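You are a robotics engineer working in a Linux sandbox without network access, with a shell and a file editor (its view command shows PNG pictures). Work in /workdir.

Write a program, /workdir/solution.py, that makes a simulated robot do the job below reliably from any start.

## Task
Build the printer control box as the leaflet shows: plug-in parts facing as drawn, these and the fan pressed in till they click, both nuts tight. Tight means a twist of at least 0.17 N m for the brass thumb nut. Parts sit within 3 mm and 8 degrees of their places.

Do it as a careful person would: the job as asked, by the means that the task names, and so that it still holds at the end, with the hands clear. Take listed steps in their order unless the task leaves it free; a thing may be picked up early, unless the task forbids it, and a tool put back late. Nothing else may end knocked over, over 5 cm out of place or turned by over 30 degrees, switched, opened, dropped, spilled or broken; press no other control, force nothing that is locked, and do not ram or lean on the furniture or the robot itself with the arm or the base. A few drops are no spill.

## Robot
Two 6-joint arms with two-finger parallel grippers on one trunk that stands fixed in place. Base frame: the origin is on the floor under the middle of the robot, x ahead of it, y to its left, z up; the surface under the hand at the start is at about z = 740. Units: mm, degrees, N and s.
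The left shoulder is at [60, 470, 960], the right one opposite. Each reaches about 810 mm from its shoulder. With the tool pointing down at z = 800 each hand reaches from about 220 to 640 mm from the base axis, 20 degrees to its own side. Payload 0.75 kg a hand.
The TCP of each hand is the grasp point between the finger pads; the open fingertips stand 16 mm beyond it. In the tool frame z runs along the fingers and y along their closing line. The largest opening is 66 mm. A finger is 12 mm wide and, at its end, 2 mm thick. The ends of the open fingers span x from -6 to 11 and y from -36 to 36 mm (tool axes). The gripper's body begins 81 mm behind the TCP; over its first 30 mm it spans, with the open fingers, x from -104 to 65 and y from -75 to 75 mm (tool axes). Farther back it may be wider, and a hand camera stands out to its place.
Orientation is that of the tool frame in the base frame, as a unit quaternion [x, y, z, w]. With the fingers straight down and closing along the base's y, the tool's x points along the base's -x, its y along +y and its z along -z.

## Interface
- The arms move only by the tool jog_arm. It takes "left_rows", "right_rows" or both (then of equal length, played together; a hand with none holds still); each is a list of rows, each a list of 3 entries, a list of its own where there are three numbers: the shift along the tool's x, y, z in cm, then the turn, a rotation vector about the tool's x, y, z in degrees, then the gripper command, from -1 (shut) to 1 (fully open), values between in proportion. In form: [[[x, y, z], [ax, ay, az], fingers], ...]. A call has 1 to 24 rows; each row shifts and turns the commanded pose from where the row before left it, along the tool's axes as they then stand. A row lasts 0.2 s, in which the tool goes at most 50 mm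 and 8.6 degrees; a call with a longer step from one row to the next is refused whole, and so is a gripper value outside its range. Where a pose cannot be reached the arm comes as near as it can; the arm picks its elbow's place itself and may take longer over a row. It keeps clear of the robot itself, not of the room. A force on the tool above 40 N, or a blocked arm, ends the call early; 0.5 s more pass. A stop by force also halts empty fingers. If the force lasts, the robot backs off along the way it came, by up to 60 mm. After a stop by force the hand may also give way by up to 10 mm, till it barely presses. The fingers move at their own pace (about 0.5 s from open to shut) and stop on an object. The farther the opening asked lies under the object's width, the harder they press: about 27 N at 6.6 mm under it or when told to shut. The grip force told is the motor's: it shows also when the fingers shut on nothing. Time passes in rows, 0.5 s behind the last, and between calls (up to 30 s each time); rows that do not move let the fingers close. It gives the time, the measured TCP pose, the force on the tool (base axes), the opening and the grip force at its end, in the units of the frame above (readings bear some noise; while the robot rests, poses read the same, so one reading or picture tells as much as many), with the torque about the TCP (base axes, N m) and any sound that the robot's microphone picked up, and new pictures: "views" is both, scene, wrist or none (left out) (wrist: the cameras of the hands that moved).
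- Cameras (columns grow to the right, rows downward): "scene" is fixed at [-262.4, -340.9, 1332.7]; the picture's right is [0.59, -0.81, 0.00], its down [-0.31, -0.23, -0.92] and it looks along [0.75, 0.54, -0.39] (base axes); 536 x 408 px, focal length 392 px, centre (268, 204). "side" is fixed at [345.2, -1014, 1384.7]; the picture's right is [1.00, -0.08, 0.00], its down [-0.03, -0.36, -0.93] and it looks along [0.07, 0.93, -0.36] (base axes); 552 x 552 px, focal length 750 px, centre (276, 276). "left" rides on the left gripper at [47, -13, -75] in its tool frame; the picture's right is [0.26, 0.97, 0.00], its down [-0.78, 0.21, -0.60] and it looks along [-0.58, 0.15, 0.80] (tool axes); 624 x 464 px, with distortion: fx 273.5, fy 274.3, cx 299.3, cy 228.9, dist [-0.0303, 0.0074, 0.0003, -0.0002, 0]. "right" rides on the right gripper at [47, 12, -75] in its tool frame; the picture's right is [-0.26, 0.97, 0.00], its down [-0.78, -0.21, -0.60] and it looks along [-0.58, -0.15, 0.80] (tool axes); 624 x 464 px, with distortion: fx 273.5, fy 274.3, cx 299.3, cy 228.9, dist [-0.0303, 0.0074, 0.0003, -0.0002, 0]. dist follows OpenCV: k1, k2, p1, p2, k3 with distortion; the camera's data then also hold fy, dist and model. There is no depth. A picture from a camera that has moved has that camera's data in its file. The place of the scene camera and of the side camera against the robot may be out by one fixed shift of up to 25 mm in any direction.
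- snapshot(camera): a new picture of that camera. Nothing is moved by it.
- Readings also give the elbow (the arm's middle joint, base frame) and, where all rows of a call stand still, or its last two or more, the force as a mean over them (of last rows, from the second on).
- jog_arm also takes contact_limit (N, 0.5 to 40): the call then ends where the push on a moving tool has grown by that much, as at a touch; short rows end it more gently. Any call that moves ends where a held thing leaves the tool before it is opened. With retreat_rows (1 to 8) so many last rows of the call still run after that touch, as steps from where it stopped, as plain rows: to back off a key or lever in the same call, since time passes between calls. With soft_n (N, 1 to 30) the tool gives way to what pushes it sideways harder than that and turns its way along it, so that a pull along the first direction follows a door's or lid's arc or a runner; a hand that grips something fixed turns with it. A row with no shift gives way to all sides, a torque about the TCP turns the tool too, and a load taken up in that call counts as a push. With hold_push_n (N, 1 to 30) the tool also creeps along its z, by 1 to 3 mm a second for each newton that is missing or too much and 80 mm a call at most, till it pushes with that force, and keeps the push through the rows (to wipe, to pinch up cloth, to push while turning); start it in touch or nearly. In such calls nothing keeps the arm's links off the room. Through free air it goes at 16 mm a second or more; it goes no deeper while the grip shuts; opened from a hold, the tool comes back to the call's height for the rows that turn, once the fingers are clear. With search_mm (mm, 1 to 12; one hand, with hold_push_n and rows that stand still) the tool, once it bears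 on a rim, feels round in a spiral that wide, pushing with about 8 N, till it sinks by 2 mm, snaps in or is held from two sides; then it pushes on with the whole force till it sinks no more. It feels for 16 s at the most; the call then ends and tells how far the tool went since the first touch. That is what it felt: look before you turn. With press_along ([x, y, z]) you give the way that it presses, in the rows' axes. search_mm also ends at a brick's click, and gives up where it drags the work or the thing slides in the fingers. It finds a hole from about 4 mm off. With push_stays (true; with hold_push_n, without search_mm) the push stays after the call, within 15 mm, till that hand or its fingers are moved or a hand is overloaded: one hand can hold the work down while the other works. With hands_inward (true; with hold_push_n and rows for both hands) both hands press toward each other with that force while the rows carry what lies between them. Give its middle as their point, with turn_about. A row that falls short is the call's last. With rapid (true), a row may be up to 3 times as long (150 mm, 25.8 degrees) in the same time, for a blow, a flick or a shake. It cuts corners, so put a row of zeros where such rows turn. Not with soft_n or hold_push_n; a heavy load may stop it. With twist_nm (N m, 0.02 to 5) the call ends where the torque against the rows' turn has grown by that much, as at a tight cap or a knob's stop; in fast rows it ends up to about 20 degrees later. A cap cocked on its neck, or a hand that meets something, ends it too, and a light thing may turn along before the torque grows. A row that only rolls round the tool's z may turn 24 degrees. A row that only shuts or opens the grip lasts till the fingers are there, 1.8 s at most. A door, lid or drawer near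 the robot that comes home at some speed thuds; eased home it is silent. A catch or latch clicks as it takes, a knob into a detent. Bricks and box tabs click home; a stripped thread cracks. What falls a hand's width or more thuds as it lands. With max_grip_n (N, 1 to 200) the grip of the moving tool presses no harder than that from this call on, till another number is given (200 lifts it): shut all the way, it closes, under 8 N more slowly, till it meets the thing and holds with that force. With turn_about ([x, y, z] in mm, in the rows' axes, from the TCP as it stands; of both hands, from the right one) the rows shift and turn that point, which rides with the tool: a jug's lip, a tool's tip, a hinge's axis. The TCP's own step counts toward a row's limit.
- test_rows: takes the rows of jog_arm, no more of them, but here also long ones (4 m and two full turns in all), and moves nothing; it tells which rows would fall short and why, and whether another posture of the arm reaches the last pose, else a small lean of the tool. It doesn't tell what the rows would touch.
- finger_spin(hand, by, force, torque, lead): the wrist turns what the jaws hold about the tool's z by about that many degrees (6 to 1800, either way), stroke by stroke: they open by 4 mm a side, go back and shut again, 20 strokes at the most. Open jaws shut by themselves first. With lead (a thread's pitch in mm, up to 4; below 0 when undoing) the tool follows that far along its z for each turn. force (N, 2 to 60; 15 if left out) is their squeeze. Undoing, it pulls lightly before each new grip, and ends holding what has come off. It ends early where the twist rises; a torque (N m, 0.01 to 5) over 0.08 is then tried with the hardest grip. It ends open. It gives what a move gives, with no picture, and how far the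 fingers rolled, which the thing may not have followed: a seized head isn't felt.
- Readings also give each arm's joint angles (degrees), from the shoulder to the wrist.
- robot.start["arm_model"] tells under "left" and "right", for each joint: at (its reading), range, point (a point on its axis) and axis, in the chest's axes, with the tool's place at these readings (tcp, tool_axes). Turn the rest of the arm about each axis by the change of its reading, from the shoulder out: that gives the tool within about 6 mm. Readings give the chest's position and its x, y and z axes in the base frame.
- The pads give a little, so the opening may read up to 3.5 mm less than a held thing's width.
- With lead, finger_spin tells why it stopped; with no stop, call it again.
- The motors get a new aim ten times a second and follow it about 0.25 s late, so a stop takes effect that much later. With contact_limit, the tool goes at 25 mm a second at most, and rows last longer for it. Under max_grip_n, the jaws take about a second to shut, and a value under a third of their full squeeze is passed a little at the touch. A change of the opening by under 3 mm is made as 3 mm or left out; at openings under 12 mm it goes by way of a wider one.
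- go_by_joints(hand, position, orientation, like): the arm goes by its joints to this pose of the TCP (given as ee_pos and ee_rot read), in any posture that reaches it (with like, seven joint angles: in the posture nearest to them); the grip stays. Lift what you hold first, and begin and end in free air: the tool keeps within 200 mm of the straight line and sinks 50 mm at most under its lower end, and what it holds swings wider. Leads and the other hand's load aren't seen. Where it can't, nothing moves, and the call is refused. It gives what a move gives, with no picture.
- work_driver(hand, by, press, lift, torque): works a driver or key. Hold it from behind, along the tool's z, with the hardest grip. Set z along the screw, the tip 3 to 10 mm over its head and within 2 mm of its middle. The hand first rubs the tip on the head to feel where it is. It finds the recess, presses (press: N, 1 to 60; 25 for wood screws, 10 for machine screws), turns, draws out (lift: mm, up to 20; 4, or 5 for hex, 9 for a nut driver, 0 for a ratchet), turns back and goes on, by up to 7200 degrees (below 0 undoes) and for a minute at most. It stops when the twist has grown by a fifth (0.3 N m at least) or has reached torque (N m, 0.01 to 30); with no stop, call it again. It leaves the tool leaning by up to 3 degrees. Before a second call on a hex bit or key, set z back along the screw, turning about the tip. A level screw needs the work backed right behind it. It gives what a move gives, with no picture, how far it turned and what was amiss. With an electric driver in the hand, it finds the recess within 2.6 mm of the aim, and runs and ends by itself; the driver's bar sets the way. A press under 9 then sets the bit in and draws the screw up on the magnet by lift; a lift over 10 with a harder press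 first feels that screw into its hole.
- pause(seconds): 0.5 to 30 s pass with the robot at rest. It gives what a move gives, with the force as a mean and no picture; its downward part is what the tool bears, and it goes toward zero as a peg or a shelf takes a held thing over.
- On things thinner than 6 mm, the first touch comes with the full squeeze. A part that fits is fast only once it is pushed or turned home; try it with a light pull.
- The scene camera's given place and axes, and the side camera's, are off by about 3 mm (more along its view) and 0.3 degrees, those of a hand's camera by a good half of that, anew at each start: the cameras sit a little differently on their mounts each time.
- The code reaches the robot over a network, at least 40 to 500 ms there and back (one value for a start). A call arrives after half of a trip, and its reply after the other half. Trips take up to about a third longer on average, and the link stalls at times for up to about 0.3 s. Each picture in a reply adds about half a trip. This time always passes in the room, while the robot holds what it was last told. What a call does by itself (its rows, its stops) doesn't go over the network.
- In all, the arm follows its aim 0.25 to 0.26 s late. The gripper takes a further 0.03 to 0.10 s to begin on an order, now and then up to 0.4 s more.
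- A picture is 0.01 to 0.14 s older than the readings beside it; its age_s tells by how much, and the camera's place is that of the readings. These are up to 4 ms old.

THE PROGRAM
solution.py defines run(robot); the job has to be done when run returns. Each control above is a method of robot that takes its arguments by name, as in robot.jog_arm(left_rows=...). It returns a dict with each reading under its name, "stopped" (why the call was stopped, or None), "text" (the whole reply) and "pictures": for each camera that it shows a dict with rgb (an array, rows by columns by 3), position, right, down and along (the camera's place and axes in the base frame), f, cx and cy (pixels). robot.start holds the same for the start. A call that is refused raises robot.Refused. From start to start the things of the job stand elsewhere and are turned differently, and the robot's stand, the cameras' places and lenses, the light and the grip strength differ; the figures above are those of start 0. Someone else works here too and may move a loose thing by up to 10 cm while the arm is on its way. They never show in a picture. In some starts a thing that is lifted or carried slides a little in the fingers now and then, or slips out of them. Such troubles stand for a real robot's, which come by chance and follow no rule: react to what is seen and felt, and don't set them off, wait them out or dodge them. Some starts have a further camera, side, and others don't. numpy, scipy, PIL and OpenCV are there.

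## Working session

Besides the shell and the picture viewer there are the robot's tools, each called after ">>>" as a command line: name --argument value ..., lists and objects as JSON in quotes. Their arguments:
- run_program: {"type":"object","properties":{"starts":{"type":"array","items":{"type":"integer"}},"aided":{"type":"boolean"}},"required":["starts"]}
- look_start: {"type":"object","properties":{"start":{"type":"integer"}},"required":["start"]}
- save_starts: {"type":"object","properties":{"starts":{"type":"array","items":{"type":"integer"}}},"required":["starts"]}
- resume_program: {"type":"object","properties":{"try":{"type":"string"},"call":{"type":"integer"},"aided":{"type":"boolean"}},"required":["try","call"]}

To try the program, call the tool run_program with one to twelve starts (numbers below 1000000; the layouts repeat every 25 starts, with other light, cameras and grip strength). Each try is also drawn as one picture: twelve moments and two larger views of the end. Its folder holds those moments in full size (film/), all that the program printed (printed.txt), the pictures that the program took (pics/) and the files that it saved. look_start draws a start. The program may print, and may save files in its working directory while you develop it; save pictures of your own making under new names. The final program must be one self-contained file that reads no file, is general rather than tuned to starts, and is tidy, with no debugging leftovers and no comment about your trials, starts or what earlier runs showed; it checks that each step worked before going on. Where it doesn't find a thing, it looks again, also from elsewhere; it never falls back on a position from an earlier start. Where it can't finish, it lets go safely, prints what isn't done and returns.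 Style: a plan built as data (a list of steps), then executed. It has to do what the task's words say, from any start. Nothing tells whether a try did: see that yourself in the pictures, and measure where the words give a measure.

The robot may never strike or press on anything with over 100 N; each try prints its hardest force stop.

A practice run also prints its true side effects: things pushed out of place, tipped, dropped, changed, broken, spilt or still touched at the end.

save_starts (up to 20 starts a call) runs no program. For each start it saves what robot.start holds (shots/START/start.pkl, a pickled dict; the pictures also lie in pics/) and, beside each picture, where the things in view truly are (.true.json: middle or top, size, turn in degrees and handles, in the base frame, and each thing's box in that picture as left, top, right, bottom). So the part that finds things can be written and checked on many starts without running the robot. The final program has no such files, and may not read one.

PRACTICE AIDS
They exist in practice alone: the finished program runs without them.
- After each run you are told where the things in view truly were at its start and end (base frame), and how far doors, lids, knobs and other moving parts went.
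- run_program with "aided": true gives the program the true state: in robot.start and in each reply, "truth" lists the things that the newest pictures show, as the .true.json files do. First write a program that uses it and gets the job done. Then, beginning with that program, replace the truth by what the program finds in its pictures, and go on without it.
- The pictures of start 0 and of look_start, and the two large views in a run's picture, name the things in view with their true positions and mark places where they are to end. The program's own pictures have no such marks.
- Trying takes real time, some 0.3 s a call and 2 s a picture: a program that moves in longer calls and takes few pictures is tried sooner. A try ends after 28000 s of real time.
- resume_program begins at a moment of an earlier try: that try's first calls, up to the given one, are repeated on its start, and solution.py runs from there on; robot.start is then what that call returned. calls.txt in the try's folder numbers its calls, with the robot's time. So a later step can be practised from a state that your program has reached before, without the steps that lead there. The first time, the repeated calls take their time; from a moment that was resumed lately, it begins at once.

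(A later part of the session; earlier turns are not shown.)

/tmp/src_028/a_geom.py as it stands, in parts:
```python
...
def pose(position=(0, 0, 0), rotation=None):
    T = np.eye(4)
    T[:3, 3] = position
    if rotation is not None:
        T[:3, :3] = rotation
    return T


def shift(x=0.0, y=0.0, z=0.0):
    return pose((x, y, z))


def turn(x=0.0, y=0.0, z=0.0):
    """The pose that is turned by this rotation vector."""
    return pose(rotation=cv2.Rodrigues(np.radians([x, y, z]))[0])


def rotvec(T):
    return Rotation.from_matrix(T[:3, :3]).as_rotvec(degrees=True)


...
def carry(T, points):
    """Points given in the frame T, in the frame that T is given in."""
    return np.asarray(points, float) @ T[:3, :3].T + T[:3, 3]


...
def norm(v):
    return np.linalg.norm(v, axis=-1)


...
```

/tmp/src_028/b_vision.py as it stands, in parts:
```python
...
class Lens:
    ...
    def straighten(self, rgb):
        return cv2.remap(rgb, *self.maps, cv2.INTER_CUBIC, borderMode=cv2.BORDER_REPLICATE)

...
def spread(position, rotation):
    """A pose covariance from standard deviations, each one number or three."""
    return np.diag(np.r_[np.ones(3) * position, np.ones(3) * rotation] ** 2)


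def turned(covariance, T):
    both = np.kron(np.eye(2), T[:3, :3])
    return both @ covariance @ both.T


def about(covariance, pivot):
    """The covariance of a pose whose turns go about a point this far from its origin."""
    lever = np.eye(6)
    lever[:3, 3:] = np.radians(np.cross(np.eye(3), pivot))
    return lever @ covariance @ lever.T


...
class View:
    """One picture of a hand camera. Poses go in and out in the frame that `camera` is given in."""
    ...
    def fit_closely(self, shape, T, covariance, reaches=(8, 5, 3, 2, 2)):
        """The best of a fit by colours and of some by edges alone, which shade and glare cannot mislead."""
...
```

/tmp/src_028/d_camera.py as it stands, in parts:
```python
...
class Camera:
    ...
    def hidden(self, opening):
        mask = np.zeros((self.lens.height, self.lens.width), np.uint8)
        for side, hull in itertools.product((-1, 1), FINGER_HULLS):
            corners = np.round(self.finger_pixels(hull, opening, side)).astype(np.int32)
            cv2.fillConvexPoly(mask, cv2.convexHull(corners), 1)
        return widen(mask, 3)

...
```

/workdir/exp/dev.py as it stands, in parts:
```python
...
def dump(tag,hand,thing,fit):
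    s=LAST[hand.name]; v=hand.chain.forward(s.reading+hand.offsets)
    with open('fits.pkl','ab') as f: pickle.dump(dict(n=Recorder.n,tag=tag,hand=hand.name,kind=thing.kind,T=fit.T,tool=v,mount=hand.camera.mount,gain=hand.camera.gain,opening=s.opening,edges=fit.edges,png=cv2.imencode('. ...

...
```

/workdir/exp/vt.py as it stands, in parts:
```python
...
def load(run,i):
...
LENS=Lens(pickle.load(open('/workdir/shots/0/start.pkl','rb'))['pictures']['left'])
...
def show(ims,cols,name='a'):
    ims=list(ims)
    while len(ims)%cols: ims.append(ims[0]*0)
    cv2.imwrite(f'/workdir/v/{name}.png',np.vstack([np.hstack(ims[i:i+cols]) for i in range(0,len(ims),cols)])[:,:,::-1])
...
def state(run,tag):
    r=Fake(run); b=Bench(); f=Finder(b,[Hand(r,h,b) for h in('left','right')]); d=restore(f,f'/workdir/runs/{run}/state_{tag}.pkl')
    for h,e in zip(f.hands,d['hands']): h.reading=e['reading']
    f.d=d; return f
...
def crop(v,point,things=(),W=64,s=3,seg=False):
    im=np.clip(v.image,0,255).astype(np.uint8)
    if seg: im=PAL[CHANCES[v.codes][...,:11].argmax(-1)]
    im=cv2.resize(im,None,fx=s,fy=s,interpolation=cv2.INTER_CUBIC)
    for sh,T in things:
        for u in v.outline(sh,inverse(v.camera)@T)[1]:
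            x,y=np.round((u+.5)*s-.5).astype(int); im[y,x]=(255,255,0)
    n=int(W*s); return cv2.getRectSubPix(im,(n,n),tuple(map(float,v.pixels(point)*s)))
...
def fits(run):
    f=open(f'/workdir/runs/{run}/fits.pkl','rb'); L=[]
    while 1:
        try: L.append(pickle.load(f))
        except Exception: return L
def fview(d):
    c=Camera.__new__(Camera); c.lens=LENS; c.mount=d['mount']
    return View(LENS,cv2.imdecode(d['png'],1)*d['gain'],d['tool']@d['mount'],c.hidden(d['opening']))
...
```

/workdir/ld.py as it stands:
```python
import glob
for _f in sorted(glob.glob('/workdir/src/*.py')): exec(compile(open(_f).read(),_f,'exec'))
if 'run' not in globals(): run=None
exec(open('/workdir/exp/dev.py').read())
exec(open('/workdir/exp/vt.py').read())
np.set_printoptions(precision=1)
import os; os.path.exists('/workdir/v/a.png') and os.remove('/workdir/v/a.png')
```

View /workdir/v/a.png

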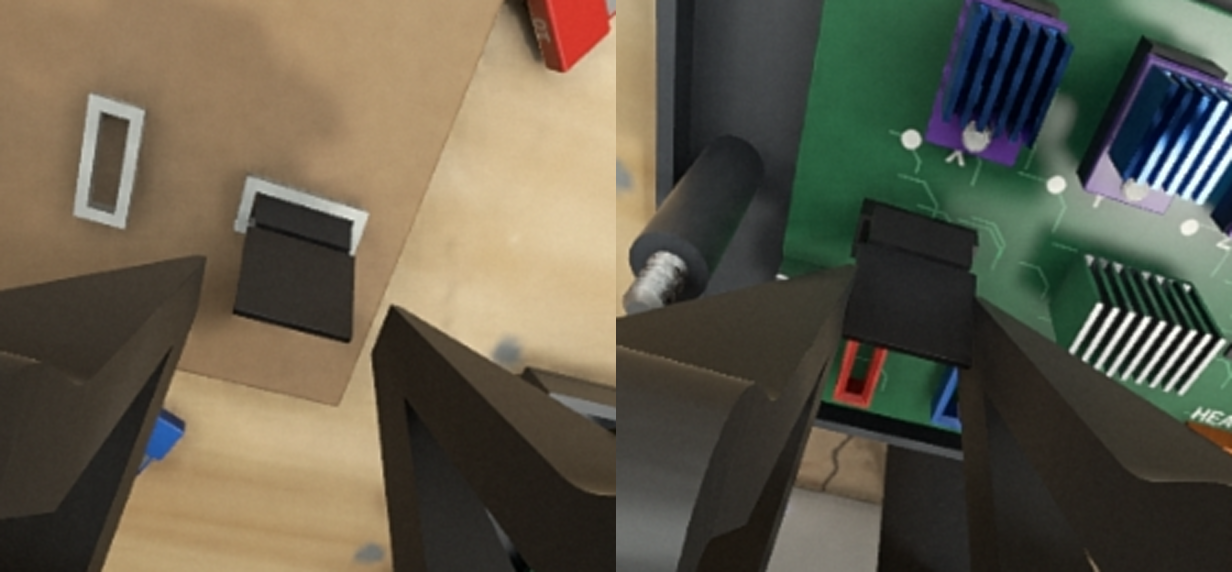

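```bash
cd /workdir && export OMP_NUM_THREADS=1 && sed -n 150,336p src/b_vision.py
```

```text
    return cv2.remap(image, pixels[..., 0], pixels[..., 1], mode, borderMode=cv2.BORDER_REPLICATE)


def widen(mask, by):
    return cv2.dilate(mask.astype(np.uint8), cv2.getStructuringElement(cv2.MORPH_ELLIPSE, (2 * by + 1,) * 2)) > 0


def spread(position, rotation):
    """A pose covariance from standard deviations, each one number or three."""
    return np.diag(np.r_[np.ones(3) * position, np.ones(3) * rotation] ** 2)


def turned(covariance, T):
    both = np.kron(np.eye(2), T[:3, :3])
    return both @ covariance @ both.T


def about(covariance, pivot):
    """The covariance of a pose whose turns go about a point this far from its origin."""
    lever = np.eye(6)
    lever[:3, 3:] = np.radians(np.cross(np.eye(3), pivot))
    return lever @ covariance @ lever.T


class Fit:
    """A pose, its covariance, and how well the picture bears it out."""

    def __init__(self, T, covariance, edges=0.0, colours=0.0, area=0):
        self.T, self.covariance = T, covariance
        self.edges, self.colours, self.area = edges, colours, area

    def moved(self, by):
        return Fit(by @ self.T, turned(self.covariance, by), self.edges, self.colours, self.area)

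    @property
    def merit(self):
        return (self.colours - 0.35) * self.area * (0.3 + self.edges)


class View:
    """One picture of a hand camera. Poses go in and out in the frame that `camera` is given in."""

    def __init__(self, lens, rgb, camera, hidden):
        self.lens, self.camera, self.hidden = lens, camera, hidden
        self.aloft = False
        self.image = cv2.GaussianBlur(rgb.astype(np.float32), (0, 0), 0.6)
        level = np.clip(self.image / 4, 0, 63).astype(np.int32)
        self.codes = level @ np.array([64 * 64, 64, 1], np.int32)

    def chance(self, *colours):
        """The chance at each pixel of the likeliest of these materials."""
        return CHANCES[:, colours].max(1)[self.codes]

    def pixels(self, points):
        return self.lens.project(carry(inverse(self.camera), points))

    def on_level(self, pixels, height):
        rays = self.lens.ray(pixels) @ self.camera[:3, :3].T
        return self.camera[:3, 3] + rays * (height - self.camera[2, 3]) / np.minimum(rays[..., 2:], -1e-3)

    def shows(self, pixels, margin=3):
        size = np.array([self.lens.width, self.lens.height])
        spots = np.clip(np.round(pixels).astype(int), 0, size - 1)
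        return ((pixels > margin) & (pixels < size - 1 - margin)).all(-1) & ~self.hidden[spots[..., 1], spots[..., 0]]

    def backdrop(self, things):
        """The nearness and the material (-1 for none) that these things give each pixel."""
        nearness, colours = np.zeros(self.hidden.shape, np.float32), np.full(self.hidden.shape, -1)
        for thing in things:
            near, faces = self.lens.render(thing.shape, inverse(self.camera) @ thing.T)
            front = near > nearness
            nearness[front], colours[front] = near[front], thing.shape.colours[faces[front]]
        return nearness, colours

    def past(self, things, margin=3, colours=range(len(COLOUR))):
        """This view without the pixels that these things cover, or cover with these colours."""
        view = copy.copy(self)
        view.hidden = self.hidden | widen(np.isin(self.backdrop(things)[1], colours), margin)
        return view

    def share(self, shape, T):
        """How much of the shape lies in the free part of the picture."""
        return self.shows(self.pixels(carry(T, shape.points))).mean()

    def lowest_shown(self, shape, local):
        """The height in a thing's own frame below which it may be hidden by what it stands in."""
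        return shape.sunk if (self.camera @ local)[2, 2] > 0.85 and not self.aloft else -np.inf

    def outline(self, shape, local):
        """The edge points in sight, their pixels and normals, and the faces on their two sides."""
        nearness, faces = self.lens.render(shape, local)
        points = carry(local, shape.points)
        pixels = self.lens.project(points)
        along = self.lens.project(points + 0.1 * shape.tangents @ local[:3, :3].T) - pixels
        normals = unit(along[:, ::-1] * (1, -1))
        beside = pixels[:, None] + normals[:, None] * [[-1.3], [1.3]]
        flanks = sample(faces, beside, cv2.INTER_NEAREST)
        a, b = flanks.T
        seen = (self.shows(pixels) & (flanks[:, :, None] == shape.sides[:, None]).any((1, 2))
                & (sample(nearness, beside, cv2.INTER_NEAREST).min(1) * (points[:, 2] - 1) < 1)
                & ((np.minimum(a, b) < 0) | (shape.colours[a] != shape.colours[b])
                   | (np.sum(shape.normals[a] * shape.normals[b], axis=1) < 0.8)))
        seen &= shape.points[:, 2] > self.lowest_shown(shape, local)
        return shape.points[seen], pixels[seen], normals[seen], flanks[seen]

    def colour_borders(self, pixels, normals, colours, reach):
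        """How far along each normal the first colour gives way to the second (-1: anything else)."""
        steps = np.arange(-reach - 2.5, reach + 3)
        spots = np.round(pixels[:, None] + normals[:, None] * steps[:, None]).astype(int)
        rows, columns = np.clip(spots[..., 1], 0, self.lens.height - 1), np.clip(spots[..., 0], 0, self.lens.width - 1)
        a, b = (CHANCES[self.codes[rows, columns], side[:, None]] for side in colours.T)
        contrast = np.where(colours[:, :1] < 0, 1 - b, a) - np.where(colours[:, 1:] < 0, 1 - a, b)
        response = np.lib.stride_tricks.sliding_window_view(contrast, 6, axis=1) @ (np.array([1, 2, 2, -2, -2, -1]) / 10)
        offsets = np.arange(-reach, reach + 1)
        best = np.argmax(response * np.exp(-0.5 * (offsets / reach) ** 2), axis=1)
        strength = np.clip(2 * response[np.arange(len(best)), best] - 0.3, 0, 1)
        return offsets[best], strength

    def sharp_borders(self, pixels, normals, reach):
        """How far along each normal the nearest clear edge lies, to a fraction of a pixel."""
        steps = np.arange(-reach - 1, reach + 1.1, 0.5)
        profile = sample(self.image, pixels[:, None] + normals[:, None] * steps[:, None])
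        profile = profile ** 2 / (2 * profile.mean(1, keepdims=True) + 1)
        slope = norm(profile[:, 2:] - profile[:, :-2])
        before, here, after = slope[:, :-2], slope[:, 1:-1], slope[:, 2:]
        peaks = (here > before) & (here >= after)
        best = np.argmax(peaks * np.minimum(here, 30) * np.exp(-0.5 * (steps[2:-2] / reach) ** 2), axis=1)
        before, here, after, found = (v[np.arange(len(best)), best] for v in (before, here, after, peaks))
        offsets = steps[2:-2][best] + 0.25 * (before - after) / np.minimum(before - 2 * here + after, -1e-3)
        return offsets * found, np.clip((here - 3) / 8, 0, 1) * found

    def agreement(self, shape, T):
        """The share of the thing's pixels that have the right colour, and their number."""
        local = inverse(self.camera) @ T
        nearness, faces = self.lens.render(shape, local)
        spots = np.nonzero((faces >= 0) & ~self.hidden)
        heights = (self.lens.rays[spots] / nearness[spots][:, None] - local[:3, 3]) @ local[:3, 2]
        chances = CHANCES[self.codes[spots], shape.colours[faces[spots]]][heights > self.lowest_shown(shape, local)]
        return chances.sum() / max(len(chances), 1), len(chances)

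    def halo(self, shape, T, colours):
        """How much of these colours shows in a band round the thing."""
        inside = self.lens.render(shape, inverse(self.camera) @ T)[1] >= 0
        band = widen(inside, 8) & ~widen(inside, 3) & ~self.hidden
        return self.chance(*colours)[band].sum() / (band.sum() + 1)

    def fit(self, shape, T, covariance, reaches=(8, 5, 3, 2, 2), start=None):
        """Slides the shape onto the picture: first by colours, at two pixels and less by edges."""
        back = inverse(self.camera)
        expected, prior = back @ T, np.linalg.inv(turned(covariance, back))
        local = expected if start is None else back @ start
        for reach in reaches:
            points, pixels, normals, flanks = self.outline(shape, local)
            if len(points) < 12:
                return Fit(T, covariance)
            if reach > 2:
                colours = np.where(flanks < 0, -1, shape.colours[flanks])
                offsets, strength = self.colour_borders(pixels, normals, colours, reach)
            else:
                offsets, strength = self.sharp_borders(pixels, normals, reach)
            targets = pixels + normals * offsets[:, None]
            worth, outward = 12 / np.sqrt(len(points)), (flanks < 0) @ np.array([-1.0, 1.0])
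            for round_ in range(4):
                seen = carry(local, points)
                misses = np.sum((targets - self.lens.project(seen)) * normals, axis=1)
                push = normals * self.lens.focal / seen[:, 2:]
                push = np.c_[push, -np.sum(push * seen[:, :2], axis=1) / seen[:, 2]]
                J = np.c_[push, np.radians(np.cross(seen - local[:3, 3], push))]
                weights = worth * strength / (1 + (misses * (1 + round_) / reach) ** 2)
                # Blur may swell or shrink the whole outline a little, which says nothing of the pose.
                swell = weights * outward
                weighted = J.T * weights - np.outer(J.T @ swell, swell) / (swell @ outward + 12)
                knowledge = weighted @ J + prior
                local = nudge(local, np.linalg.solve(knowledge, weighted @ misses + prior @ gap(local, expected)))
        edges = float(np.mean(strength * (np.abs(misses) < 0.8)))
        return Fit(local, np.linalg.inv(knowledge), edges,
                   *self.agreement(shape, self.camera @ local)).moved(self.camera)

    def fit_closely(self, shape, T, covariance, reaches=(8, 5, 3, 2, 2)):
        """The best of a fit by colours and of some by edges alone, which shade and glare cannot mislead."""
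        def score(fit):
            miss = gap(T, fit.T)
            return fit.edges + fit.colours / 2 - miss @ np.linalg.solve(covariance, miss) / 70

        starts = [pose(step * self.camera[:3, 1]) @ T for step in (-2.4, -1.2, 0, 1.2, 2.4)]
        return max([self.fit(shape, T, covariance, reaches)]
                   + [self.fit(shape, T, covariance, (2, 2, 2), start) for start in starts], key=score)
```

```bash
cd /workdir && cat runs/030_start19/pics/624_left.json | head -c 700; echo; sed -n '/^def fits/,/^def track/p' exp/vt.py; grep -c . /tmp/ps1.txt; grep FAIL /tmp/ps1.txt | grep -v "(610" | cut -c1-300; sed -n 1,58p src/a_geom.py | grep -A7 "def spread\|def about\|def turned\|def gap\|def nudge"
```

```text
{"position": [406.7, 171.1, 863.8], "right": [0.2703, -0.9627, -0.0124], "down": [-0.6753, -0.1988, 0.7103], "along": [-0.6863, -0.1836, -0.7038], "f": 273.5, "cx": 299.3, "cy": 228.9, "fy": 274.3, "dist": [-0.0303, 0.0074, 0.0003, -0.0002, 0], "model": "radial", "age_s": 0.037}
def fits(run):
    f=open(f'/workdir/runs/{run}/fits.pkl','rb'); L=[]
    while 1:
        try: L.append(pickle.load(f))
        except Exception: return L
def fview(d):
    c=Camera.__new__(Camera); c.lens=LENS; c.mount=d['mount']
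    return View(LENS,cv2.imdecode(d['png'],1)*d['gain'],d['tool']@d['mount'],c.hidden(d['opening']))
def track(run,a,b,h):
95
def nudge(T, twist):
    """T shifted by twist[:3] and turned about its own origin by twist[3:], in the outer axes."""
    return pose(T[:3, 3] + twist[:3], (turn(*twist[3:]) @ T)[:3, :3])


def gap(A, B):
    """The twist that nudges A to B."""
    return np.r_[B[:3, 3] - A[:3, 3], rotvec(B[:3, :3] @ A[:3, :3].T)]
```

```bash
cd /workdir && export OMP_NUM_THREADS=1 && cat > exp/n8.py <<'E'
exec(open('/workdir/ld.py').read())
import json
f=state('028_start19',7); h=f.hands[0]; S=SHAPES['radio']; ims=[]
for run,n,c,op,aloft in (('031',609,(424,271,761),31.7,False),('030',624,(354,157,777),19.8,True)):
    j=json.load(open(f'/workdir/runs/{run}_start19/pics/{n}_left.json')); im=cv2.imread(f'/workdir/runs/{run}_start19/pics/{n}_left.png')[:,:,::-1]
    u,_,v=np.linalg.svd(np.array([j['right'],j['down'],j['along']]).T); C=pose(j['position'],u@v)
    view=View(LENS,LENS.straighten(np.ascontiguousarray(im))*h.camera.gain,C,h.camera.hidden(op)); view.aloft=aloft
    for tilt in range(-40,41,10):
        T=shift(*c)@turn(z=-91)@turn(x=tilt)@pose(-S.middle)
        T=view.fit(S,T,spread(5,(.5,.5,3)),(16,12,8,5,3)).T
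        ft=view.fit_closely(S,T,spread(2,3))
        print(run,tilt,round(ft.edges,2),round(ft.colours,2),rotvec(turn(z=91)@ft.T),carry(ft.T,S.middle)-c)
        if tilt in(-20,0,20,30): ims.append(crop(view,carry(ft.T,S.middle),[(S,ft.T)],110,2.8))
show(ims,4)
E
python3 exp/n8.py
```

```text
031 -40 0.25 0.68 [-41.8  -1.7   5.6] [ 1.1 -0.5 -9.2]
031 -30 0.49 0.5 [-27.3   1.   -0.3] [ 6.   3.  -3.5]
031 -20 0.3 0.68 [-15.9  -0.9   1.1] [ 3.   3.8 -5.5]
031 -10 0.51 0.83 [-10.5  -5.5   0.2] [ 1.6  1.2 -8.9]
031 0 0.41 0.97 [ 1.4 -4.8  1.4] [-5.4 -0.7 -1. ]
031 10 0.61 0.91 [15.6 -4.3  1.9] [-2.7 -0.3  1.1]
031 20 0.81 0.92 [22.6 -3.1  1.3] [-1.6 -0.2  0.3]
031 30 0.82 0.94 [31.6 -1.1  0.1] [-0. -0.  0.]
031 40 0.8 0.9 [32.5 -1.6  0.6] [-1.  -0.3  0. ]
030 -40 0.3 0.61 [-40.2  -2.4   0.8] [ 1.6 -1.3 -9.4]
030 -30 0.18 0.72 [-29.4   0.9   1.6] [-2.6 -0.4 -8. ]
030 -20 0.33 0.9 [-14.1  -2.9   1.9] [ 2.  -1.3 -7.9]
030 -10 0.24 0.98 [ -7.    0.7 -15.7] [ 9.6  0.3 20.6]
030 0 0.34 0.9 [ 5.6  4.8 -2.2] [ 9.  -0.1 16.3]
030 10 0.54 0.95 [13.7 -0.  -0.4] [ 2.7 -0.5  6. ]
030 20 0.61 0.96 [19.3 -1.5  1.2] [-1.5 -2.1 -0.8]
030 30 0.51 0.97 [26.6 -1.5  1.9] [-6.2 -2.7 -8.4]
030 40 0.44 0.95 [41.2  1.  -1.2] [-10.4  -6.5 -14.6]
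```

View /workdir/v/a.png

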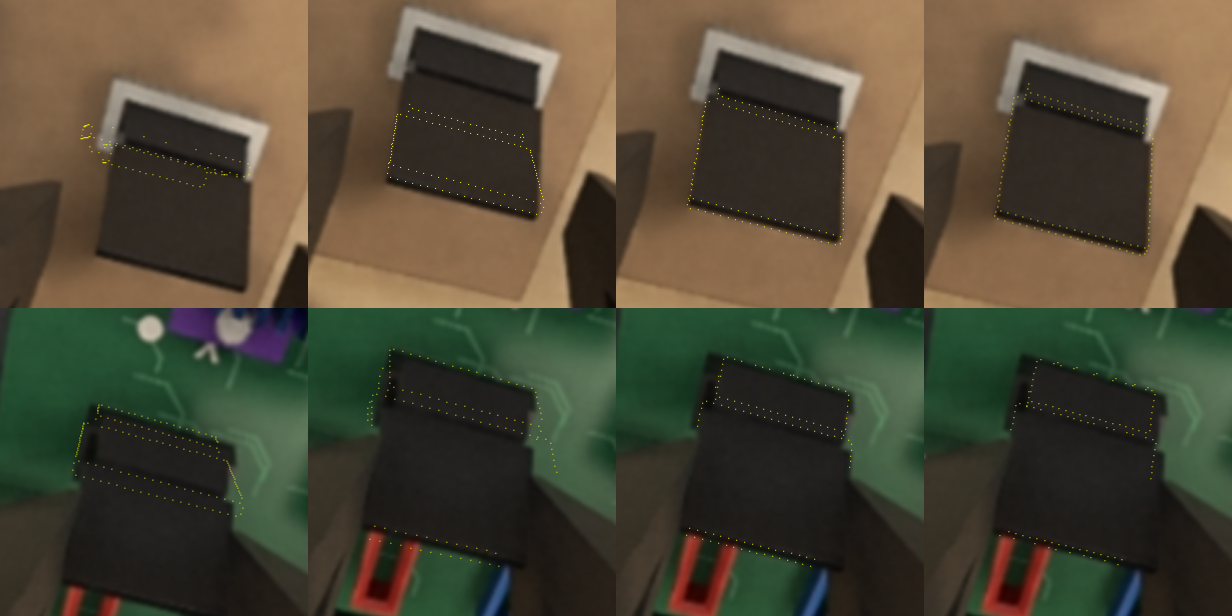

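```bash
cd /workdir && export OMP_NUM_THREADS=1 && cat > exp/n9.py <<'E'
exec(open('/workdir/ld.py').read())
out=[]
for run in sorted(r.split('/')[-1] for r in glob.glob('/workdir/runs/'+sys.argv[1])):
    prev=None
    for d in fits(run):
        tag,pt=d['tag'],prev; prev=d['tag']
        if d['kind'] not in SMALL or tag not in('see','hand') or (tag=='hand' and pt!='see'): continue
        v=fview(d); v.aloft=tag=='hand'; S=SHAPES[d['kind']]; ax=d['tool'][:3,1]
        piv=carry(d['T'],S.middle) if tag=='see' else carry(d['tool'],PINCH)
        cov=spread((3,3,2),(2,2,5)) if tag=='see' else about(turned(SLID_IN_HAND,d['tool']),piv-d['T'][:3,3])
        F=[v.fit_closely(S,d['T'],cov,(14,9,5,3,2,2))]+[v.fit(S,pose(piv)@turn(*by*ax)@pose(-piv)@d['T'],cov,(14,9,5,3,2,2)) for by in(-32,-18,18,32)]
        sc=np.array([x.edges+x.colours/2 for x in F]); ang=np.array([norm(gap(F[0].T,x.T)[3:]) for x in F])
        k=1+np.argmax(sc[1:]-9*(ang[1:]<10)); out.append((run,d['n'],tag,d['kind'],F[0].edges,sc[k]-sc[0]-9*(ang[k]<10),ang[k]))
pickle.dump(out,open(sys.argv[2],'wb'))
E
(python3 exp/n9.py '028_*' /tmp/n9a.pkl &) ; timeout 570 python3 exp/n9.py '025_start[78][0-7]' /tmp/n9b.pkl; sleep 5; python3 - <<'E'
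import pickle,numpy as np,os
L=sum([pickle.load(open(p,'rb')) for p in('/tmp/n9a.pkl','/tmp/n9b.pkl') if os.path.exists(p)],[])
for tag in('see','hand'):
    for k in sorted({l[3] for l in L}):
        m=np.array([l[5] for l in L if l[2]==tag and l[3]==k]); e=np.array([l[4] for l in L if l[2]==tag and l[3]==k]); print(tag,k,len(m),np.sort(m)[-4:].round(2),'edges',np.percentile(e,(0,5,50)).round(2))
print([(l[0],l[1],l[2],l[3],round(l[4],2),round(l[5],2),int(l[6])) for l in L if l[5]>.08])
E
```

```text
see blue fuse 133 [0.17 0.22 0.31 0.38] edges [0.   0.46 0.82]
see driver 361 [0.02 0.03 0.04 0.05] edges [0.5  0.64 0.75]
see fan 50 [-0.18 -0.18 -0.18 -0.15] edges [0.64 0.72 0.83]
see green plug 102 [0.05 0.05 0.11 0.49] edges [0.18 0.61 0.8 ]
see nut 654 [-0.07 -0.01 -0.01  0.07] edges [0.55 0.77 0.9 ]
see orange plug 106 [-0.02  0.    0.01  0.1 ] edges [0.51 0.61 0.82]
see radio 45 [0.07 0.11 0.2  0.29] edges [0.   0.36 0.71]
see red fuse 131 [0.08 0.19 0.24 0.32] edges [0.28 0.63 0.84]
hand blue fuse 48 [0.1  0.26 0.3  0.35] edges [0.12 0.6  0.84]
hand driver 143 [0.13 0.14 0.15 0.18] edges [0.54 0.59 0.69]
hand fan 22 [-8.99 -8.99 -0.64 -0.14] edges [0.65 0.71 0.9 ]
hand green plug 39 [-0.03 -0.02 -0.    0.01] edges [0.43 0.65 0.81]
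hand nut 53 [-0.15 -0.15 -0.07 -0.05] edges [0.68 0.73 0.92]
hand orange plug 40 [-0.1  -0.07  0.04  0.2 ] edges [0.5  0.72 0.88]
hand radio 17 [-0.16 -0.15 -0.12 -0.03] edges [0.56 0.58 0.72]
hand red fuse 49 [0.03 0.04 0.07 0.08] edges [0.09 0.59 0.84]
[('028_start12', 861, 'see', 'blue fuse', 0.5, np.float64(0.22), 18), ('028_start12', 953, 'hand', 'blue fuse', 0.12, np.float64(0.26), 46), ('028_start12', 1059, 'see', 'blue fuse', 0.83, np.float64(0.09), 17), ('028_start13', 329, 'hand', 'driver', 0.62, np.float64(0.15), 17), ('028_start13', 804, 'see', 'red fuse', 0.5, np.float64(0.08), 31), ('028_start13', 809, 'see', 'red fuse', 0.28, np.float64(0.19), 18), ('028_start13', 1133, 'see', 'green plug', 0.75, np.float64(0.11), 18), ('028_start15', 780, 'hand', 'blue fuse', 0.57, np.float64(0.1), 18), ('028_start15', 891, 'see', 'green plug', 0.34, np.float64(0.49), 31), ('028_start20', 741, 'see', 'red fuse', 0.42, np.float64(0.08), 32), ('028_start20', 880, 'hand', 'blue fuse', 0.65, np.float64(0.35), 18), ('025_start75', 295, 'hand', 'driver', 0.59, np.float64(0.13), 17), ('025_start75', 849, 'hand', 'blue fuse', 0.23, np.float64(0.3), 10), ('025_start75', 914, 'see', 'blue fuse', 0.0, np.float64(0.38), 31), ('025_start80', 459, 'hand', 'driver', 0.54, np.float64(0.18), 31), ('025_start80', 818, 'see', 'blue fuse', 0.41, np.float64(0.13), 32), ('025_start80', 822, 'see', 'blue fuse', 0.3, np.float64(0.31), 30), ('025_start80', 1105, 'hand', 'orange plug', 0.5, np.float64(0.2), 16), ('025_start81', 978, 'see', 'red fuse', 0.5, np.float64(0.24), 36), ('025_start81', 982, 'see', 'red fuse', 0.28, np.float64(0.32), 31), ('025_start82', 867, 'see', 'orange plug', 0.61, np.float64(0.1), 22), ('025_start84', 699, 'see', 'radio', 0.36, np.float64(0.11), 17), ('025_start84',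 743, 'see', 'radio', 0.38, np.float64(0.2), 30), ('025_start85', 557, 'hand', 'driver', 0.63, np.float64(0.14), 20), ('025_start86', 566, 'see', 'radio', 0.19, np.float64(0.29), 34), ('025_start86', 790, 'see', 'blue fuse', 0.25, np.float64(0.17), 18)]
```

```bash
cd /workdir && python3 - <<'E'
import glob,re,collections
D=collections.defaultdict(list)
for p in glob.glob('runs/02[2458]_*/log.txt'):
    L=open(p).read().split('\n')
    for i,l in enumerate(L):
        m=re.match(r'#\d+ entered (.*?) (-?[\d.]+) true',l)
        if m and m[1] not in('nut','hood','main board'):
            for l2 in L[i+1:]:
                if ' released ' in l2: r='click' if 'True' in l2 else 'quiet'; break
                if ' feeler ' in l2 or 'TROUBLE' in l2: r='miss'; break
            else: r='?'
            D[m[1],r].append(float(m[2]))
for k in sorted(D):
    v=sorted(D[k]); print(k,len(v),[round(x,1) for x in (v if len(v)<12 else v[:3]+v[len(v)//2:len(v)//2+1]+v[-6:])])
E
sed -n 20,78p src/b_vision.py
```

```text
('blue fuse', 'click') 28 [-3.5, -2.4, -1.5, 0.4, 1.0, 1.0, 1.1, 1.4, 1.5, 1.6]
('blue fuse', 'quiet') 7 [-1.7, -0.1, 0.2, 0.5, 0.6, 1.7, 1.8]
('driver', 'click') 116 [-0.6, -0.6, -0.3, 3.8, 5.0, 5.1, 5.1, 5.2, 5.4, 5.5]
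('driver', 'miss') 51 [-5.0, -4.8, -3.2, -1.1, 0.1, 0.1, 0.1, 0.3, 0.4, 0.5]
('driver', 'quiet') 27 [-0.5, 0.7, 1.7, 3.7, 4.1, 4.2, 4.6, 4.6, 4.8, 5.0]
('fan', 'click') 30 [0.8, 0.8, 1.2, 6.0, 6.9, 7.2, 7.4, 7.5, 7.5, 7.8]
('fan', 'quiet') 2 [4.4, 6.6]
('green plug', 'click') 32 [-0.5, -0.3, -0.0, 1.3, 2.5, 2.6, 2.7, 2.9, 3.2, 3.6]
('green plug', 'quiet') 1 [2.0]
('orange plug', 'click') 31 [-0.0, 0.3, 0.4, 1.8, 2.9, 2.9, 2.9, 3.0, 3.3, 3.4]
('orange plug', 'miss') 4 [-0.2, 0.1, 0.3, 0.4]
('orange plug', 'quiet') 2 [2.0, 3.5]
('radio', 'click') 33 [-0.9, 0.0, 0.1, 1.9, 2.4, 2.6, 2.8, 3.0, 3.1, 3.4]
('radio', 'quiet') 1 [5.0]
('red fuse', 'click') 24 [-0.8, -0.7, -0.3, 0.7, 0.9, 0.9, 1.0, 1.4, 1.7, 2.2]
('red fuse', 'quiet') 11 [-1.6, -1.5, -0.9, -0.2, -0.2, -0.1, 0.1, 0.2, 1.0, 1.4, 1.6]
COLOUR = {name: k for k, name in enumerate([*PALETTE, "steel"])}


def colour_table():
    """For every colour, in steps of four levels: the chance of each material. Steel may mirror anything."""
    def features(rgb, width):
        r, g, b = np.log(rgb + 20.0).T
        return np.c_[(r - g) / width, (b - g) / width, (r + g + b) / 0.55].astype(np.float32)

    densities = []
    for width, codes in PALETTE.values():
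        grid = features(np.indices((64, 64, 64)).reshape(3, -1).T * 4 + 2, width)
        swatches = features(np.reshape(list(bytes.fromhex(codes)), (-1, 3)), width)
        densities.append(np.mean([(1 + norm(grid - one) ** 2 / 6) ** -4.5 for one in swatches], axis=0) / width ** 2)
    densities = np.array(densities).T
    shares = densities * [0.4 if name in ("wood", "fibre") else 0.05 for name in PALETTE]
    chances = densities / (densities + shares.sum(1, keepdims=True) - shares + 1e-3)
    steel = np.maximum(chances[:, COLOUR["grey"]], 0.6 - 0.4 * chances[:, COLOUR["black"]])
    return np.c_[chances, steel].astype(np.float32)


CHANCES = colour_table()


class Shape:
    """A thing made of convex solids, each given as (colour, corner points); a nest may hide it below `sunk`."""

    def __init__(self, solids, spacing=1.0, sunk=-np.inf):
        self.sunk = sunk
        self.solids = solids  # dev
        self.faces, self.first_faces, normals, colours, edges = [], [], [], [], {}
        for number, (colour, corners) in enumerate(solids):
            self.first_faces.append(len(self.faces))
            planes = ConvexHull(corners).equations
            for plane in planes[np.unique(np.round(planes, 4) + 0.0, axis=0, return_index=True)[1]]:
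                ring = np.flatnonzero(np.abs(corners @ plane[:3] + plane[3]) < 0.02)
                spokes = corners[ring] - corners[ring].mean(0)
                ring = ring[np.argsort(np.arctan2(spokes @ np.cross(plane[:3], spokes[0]), spokes @ spokes[0]))]
                for a, b in zip(ring, np.roll(ring, -1)):
                    edge = edges.setdefault((number, min(a, b), max(a, b)), [corners[a], corners[b]])
                    edge.append(len(self.faces))
                self.faces.append(corners[ring])
                normals.append(plane[:3])
                colours.append(COLOUR[colour])
        self.normals, self.colours = np.array(normals), np.array(colours)
        self.anchors = np.array([face[0] for face in self.faces])
        self.corners = np.concatenate(self.faces)
        self.starts = np.cumsum([0] + [len(face) for face in self.faces])
        points, tangents, sides = [], [], []
        for a, b, *pair in edges.values():
            count = int(round(norm(b - a) / spacing))
            for k in range(count):
                points.append(a + (b - a) * (k + 0.5) / count)
                tangents.append(unit(b - a))
                sides.append((pair[0], pair[-1]))
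        self.points, self.tangents, self.sides = np.array(points), np.array(tangents), np.array(sides)
        self.middle = (self.corners.min(0) + self.corners.max(0)) / 2
        self.half = np.ptp(self.corners, axis=0) / 2
```

```bash
cd /workdir && python3 - <<'E'
import glob,re,collections,numpy as np
D=collections.defaultdict(list)
for p in glob.glob('runs/02[2458]_*/log.txt'):
    for l in open(p):
        m=re.match(r'#(\d+) (see|box|confirm) (.*?) ([\d.]+) ([\d.]+) \[',l)
        if m and m[3] in('hood','main board','case','nut'): D[m[2],m[3]].append((float(m[4]),float(m[5]),p[5:-8]+'#'+m[1]))
for k in sorted(D):
    v=sorted(D[k]); print(k,len(v),np.percentile([x[0] for x in v],(5,50)),v[:4],'col',sorted(x[1] for x in v)[:3])
E
```

```text
('box', 'case') 78 [0.787 0.84 ] [(0.69, 0.93, '022_start3#357'), (0.73, 0.95, '022_start3#331'), (0.77, 0.93, '022_start3#378'), (0.77, 0.95, '025_start80#239')] col [0.84, 0.85, 0.85]
('box', 'hood') 386 [0.79 0.85] [(0.75, 0.9, '024_start56#1793'), (0.75, 0.93, '025_start81#1835'), (0.76, 0.9, '028_start21#1576'), (0.76, 0.92, '025_start75#1608')] col [0.84, 0.86, 0.89]
('box', 'main board') 741 [0.54 0.65] [(0.07, 0.11, '024_start33#1330'), (0.09, 0.12, '024_start33#1866'), (0.1, 0.07, '024_start33#1982'), (0.1, 0.1, '024_start33#1657')] col [0.07, 0.1, 0.11]
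('confirm', 'hood') 32 [0.78  0.825] [(0.73, 0.88, '022_start6#1174'), (0.78, 0.93, '025_start75#1308'), (0.78, 0.94, '028_start19#1180'), (0.78, 0.95, '022_start36#1314')] col [0.85, 0.88, 0.89]
('confirm', 'main board') 36 [0.5875 0.62  ] [(0.58, 0.88, '022_start3#378'), (0.58, 0.92, '024_start30#270'), (0.59, 0.86, '022_start27#251'), (0.59, 0.92, '028_start14#251')] col [0.82, 0.84, 0.84]
('confirm', 'nut') 128 [0.86 0.94] [(0.74, 0.74, '022_start6#1422'), (0.78, 0.77, '025_start86#1518'), (0.8, 0.57, '025_start80#1552'), (0.82, 0.82, '028_start14#1443')] col [0.43, 0.47, 0.52]
('see', 'case') 72 [0.72 0.84] [(0.64, 0.98, '022_start10#198'), (0.66, 0.98, '022_start10#193'), (0.72, 0.93, '028_start20#196'), (0.72, 0.96, '025_start77#208')] col [0.84, 0.93, 0.93]
('see', 'hood') 132 [0.6255 0.81  ] [(0.35, 0.72, '028_start19#1118'), (0.4, 0.74, '028_start19#1112'), (0.6, 0.89, '024_start34#1859'), (0.61, 0.9, '028_start12#2100')] col [0.72, 0.74, 0.83]
('see', 'main board') 77 [0.59 0.67] [(0.57, 0.88, '022_start3#343'), (0.58, 0.85, '028_start20#228'), (0.58, 0.89, '022_start3#223'), (0.59, 0.83, '022_start3#306')] col [0.82, 0.83, 0.83]
('see', 'nut') 1423 [0.761 0.9  ] [(0.07, 0.01, '024_start50#2789'), (0.52, 0.81, '024_start35#1586'), (0.53, 0.84, '025_start86#1529'), (0.54, 0.84, '025_start86#1523')] col [0.01, 0.19, 0.29]
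```

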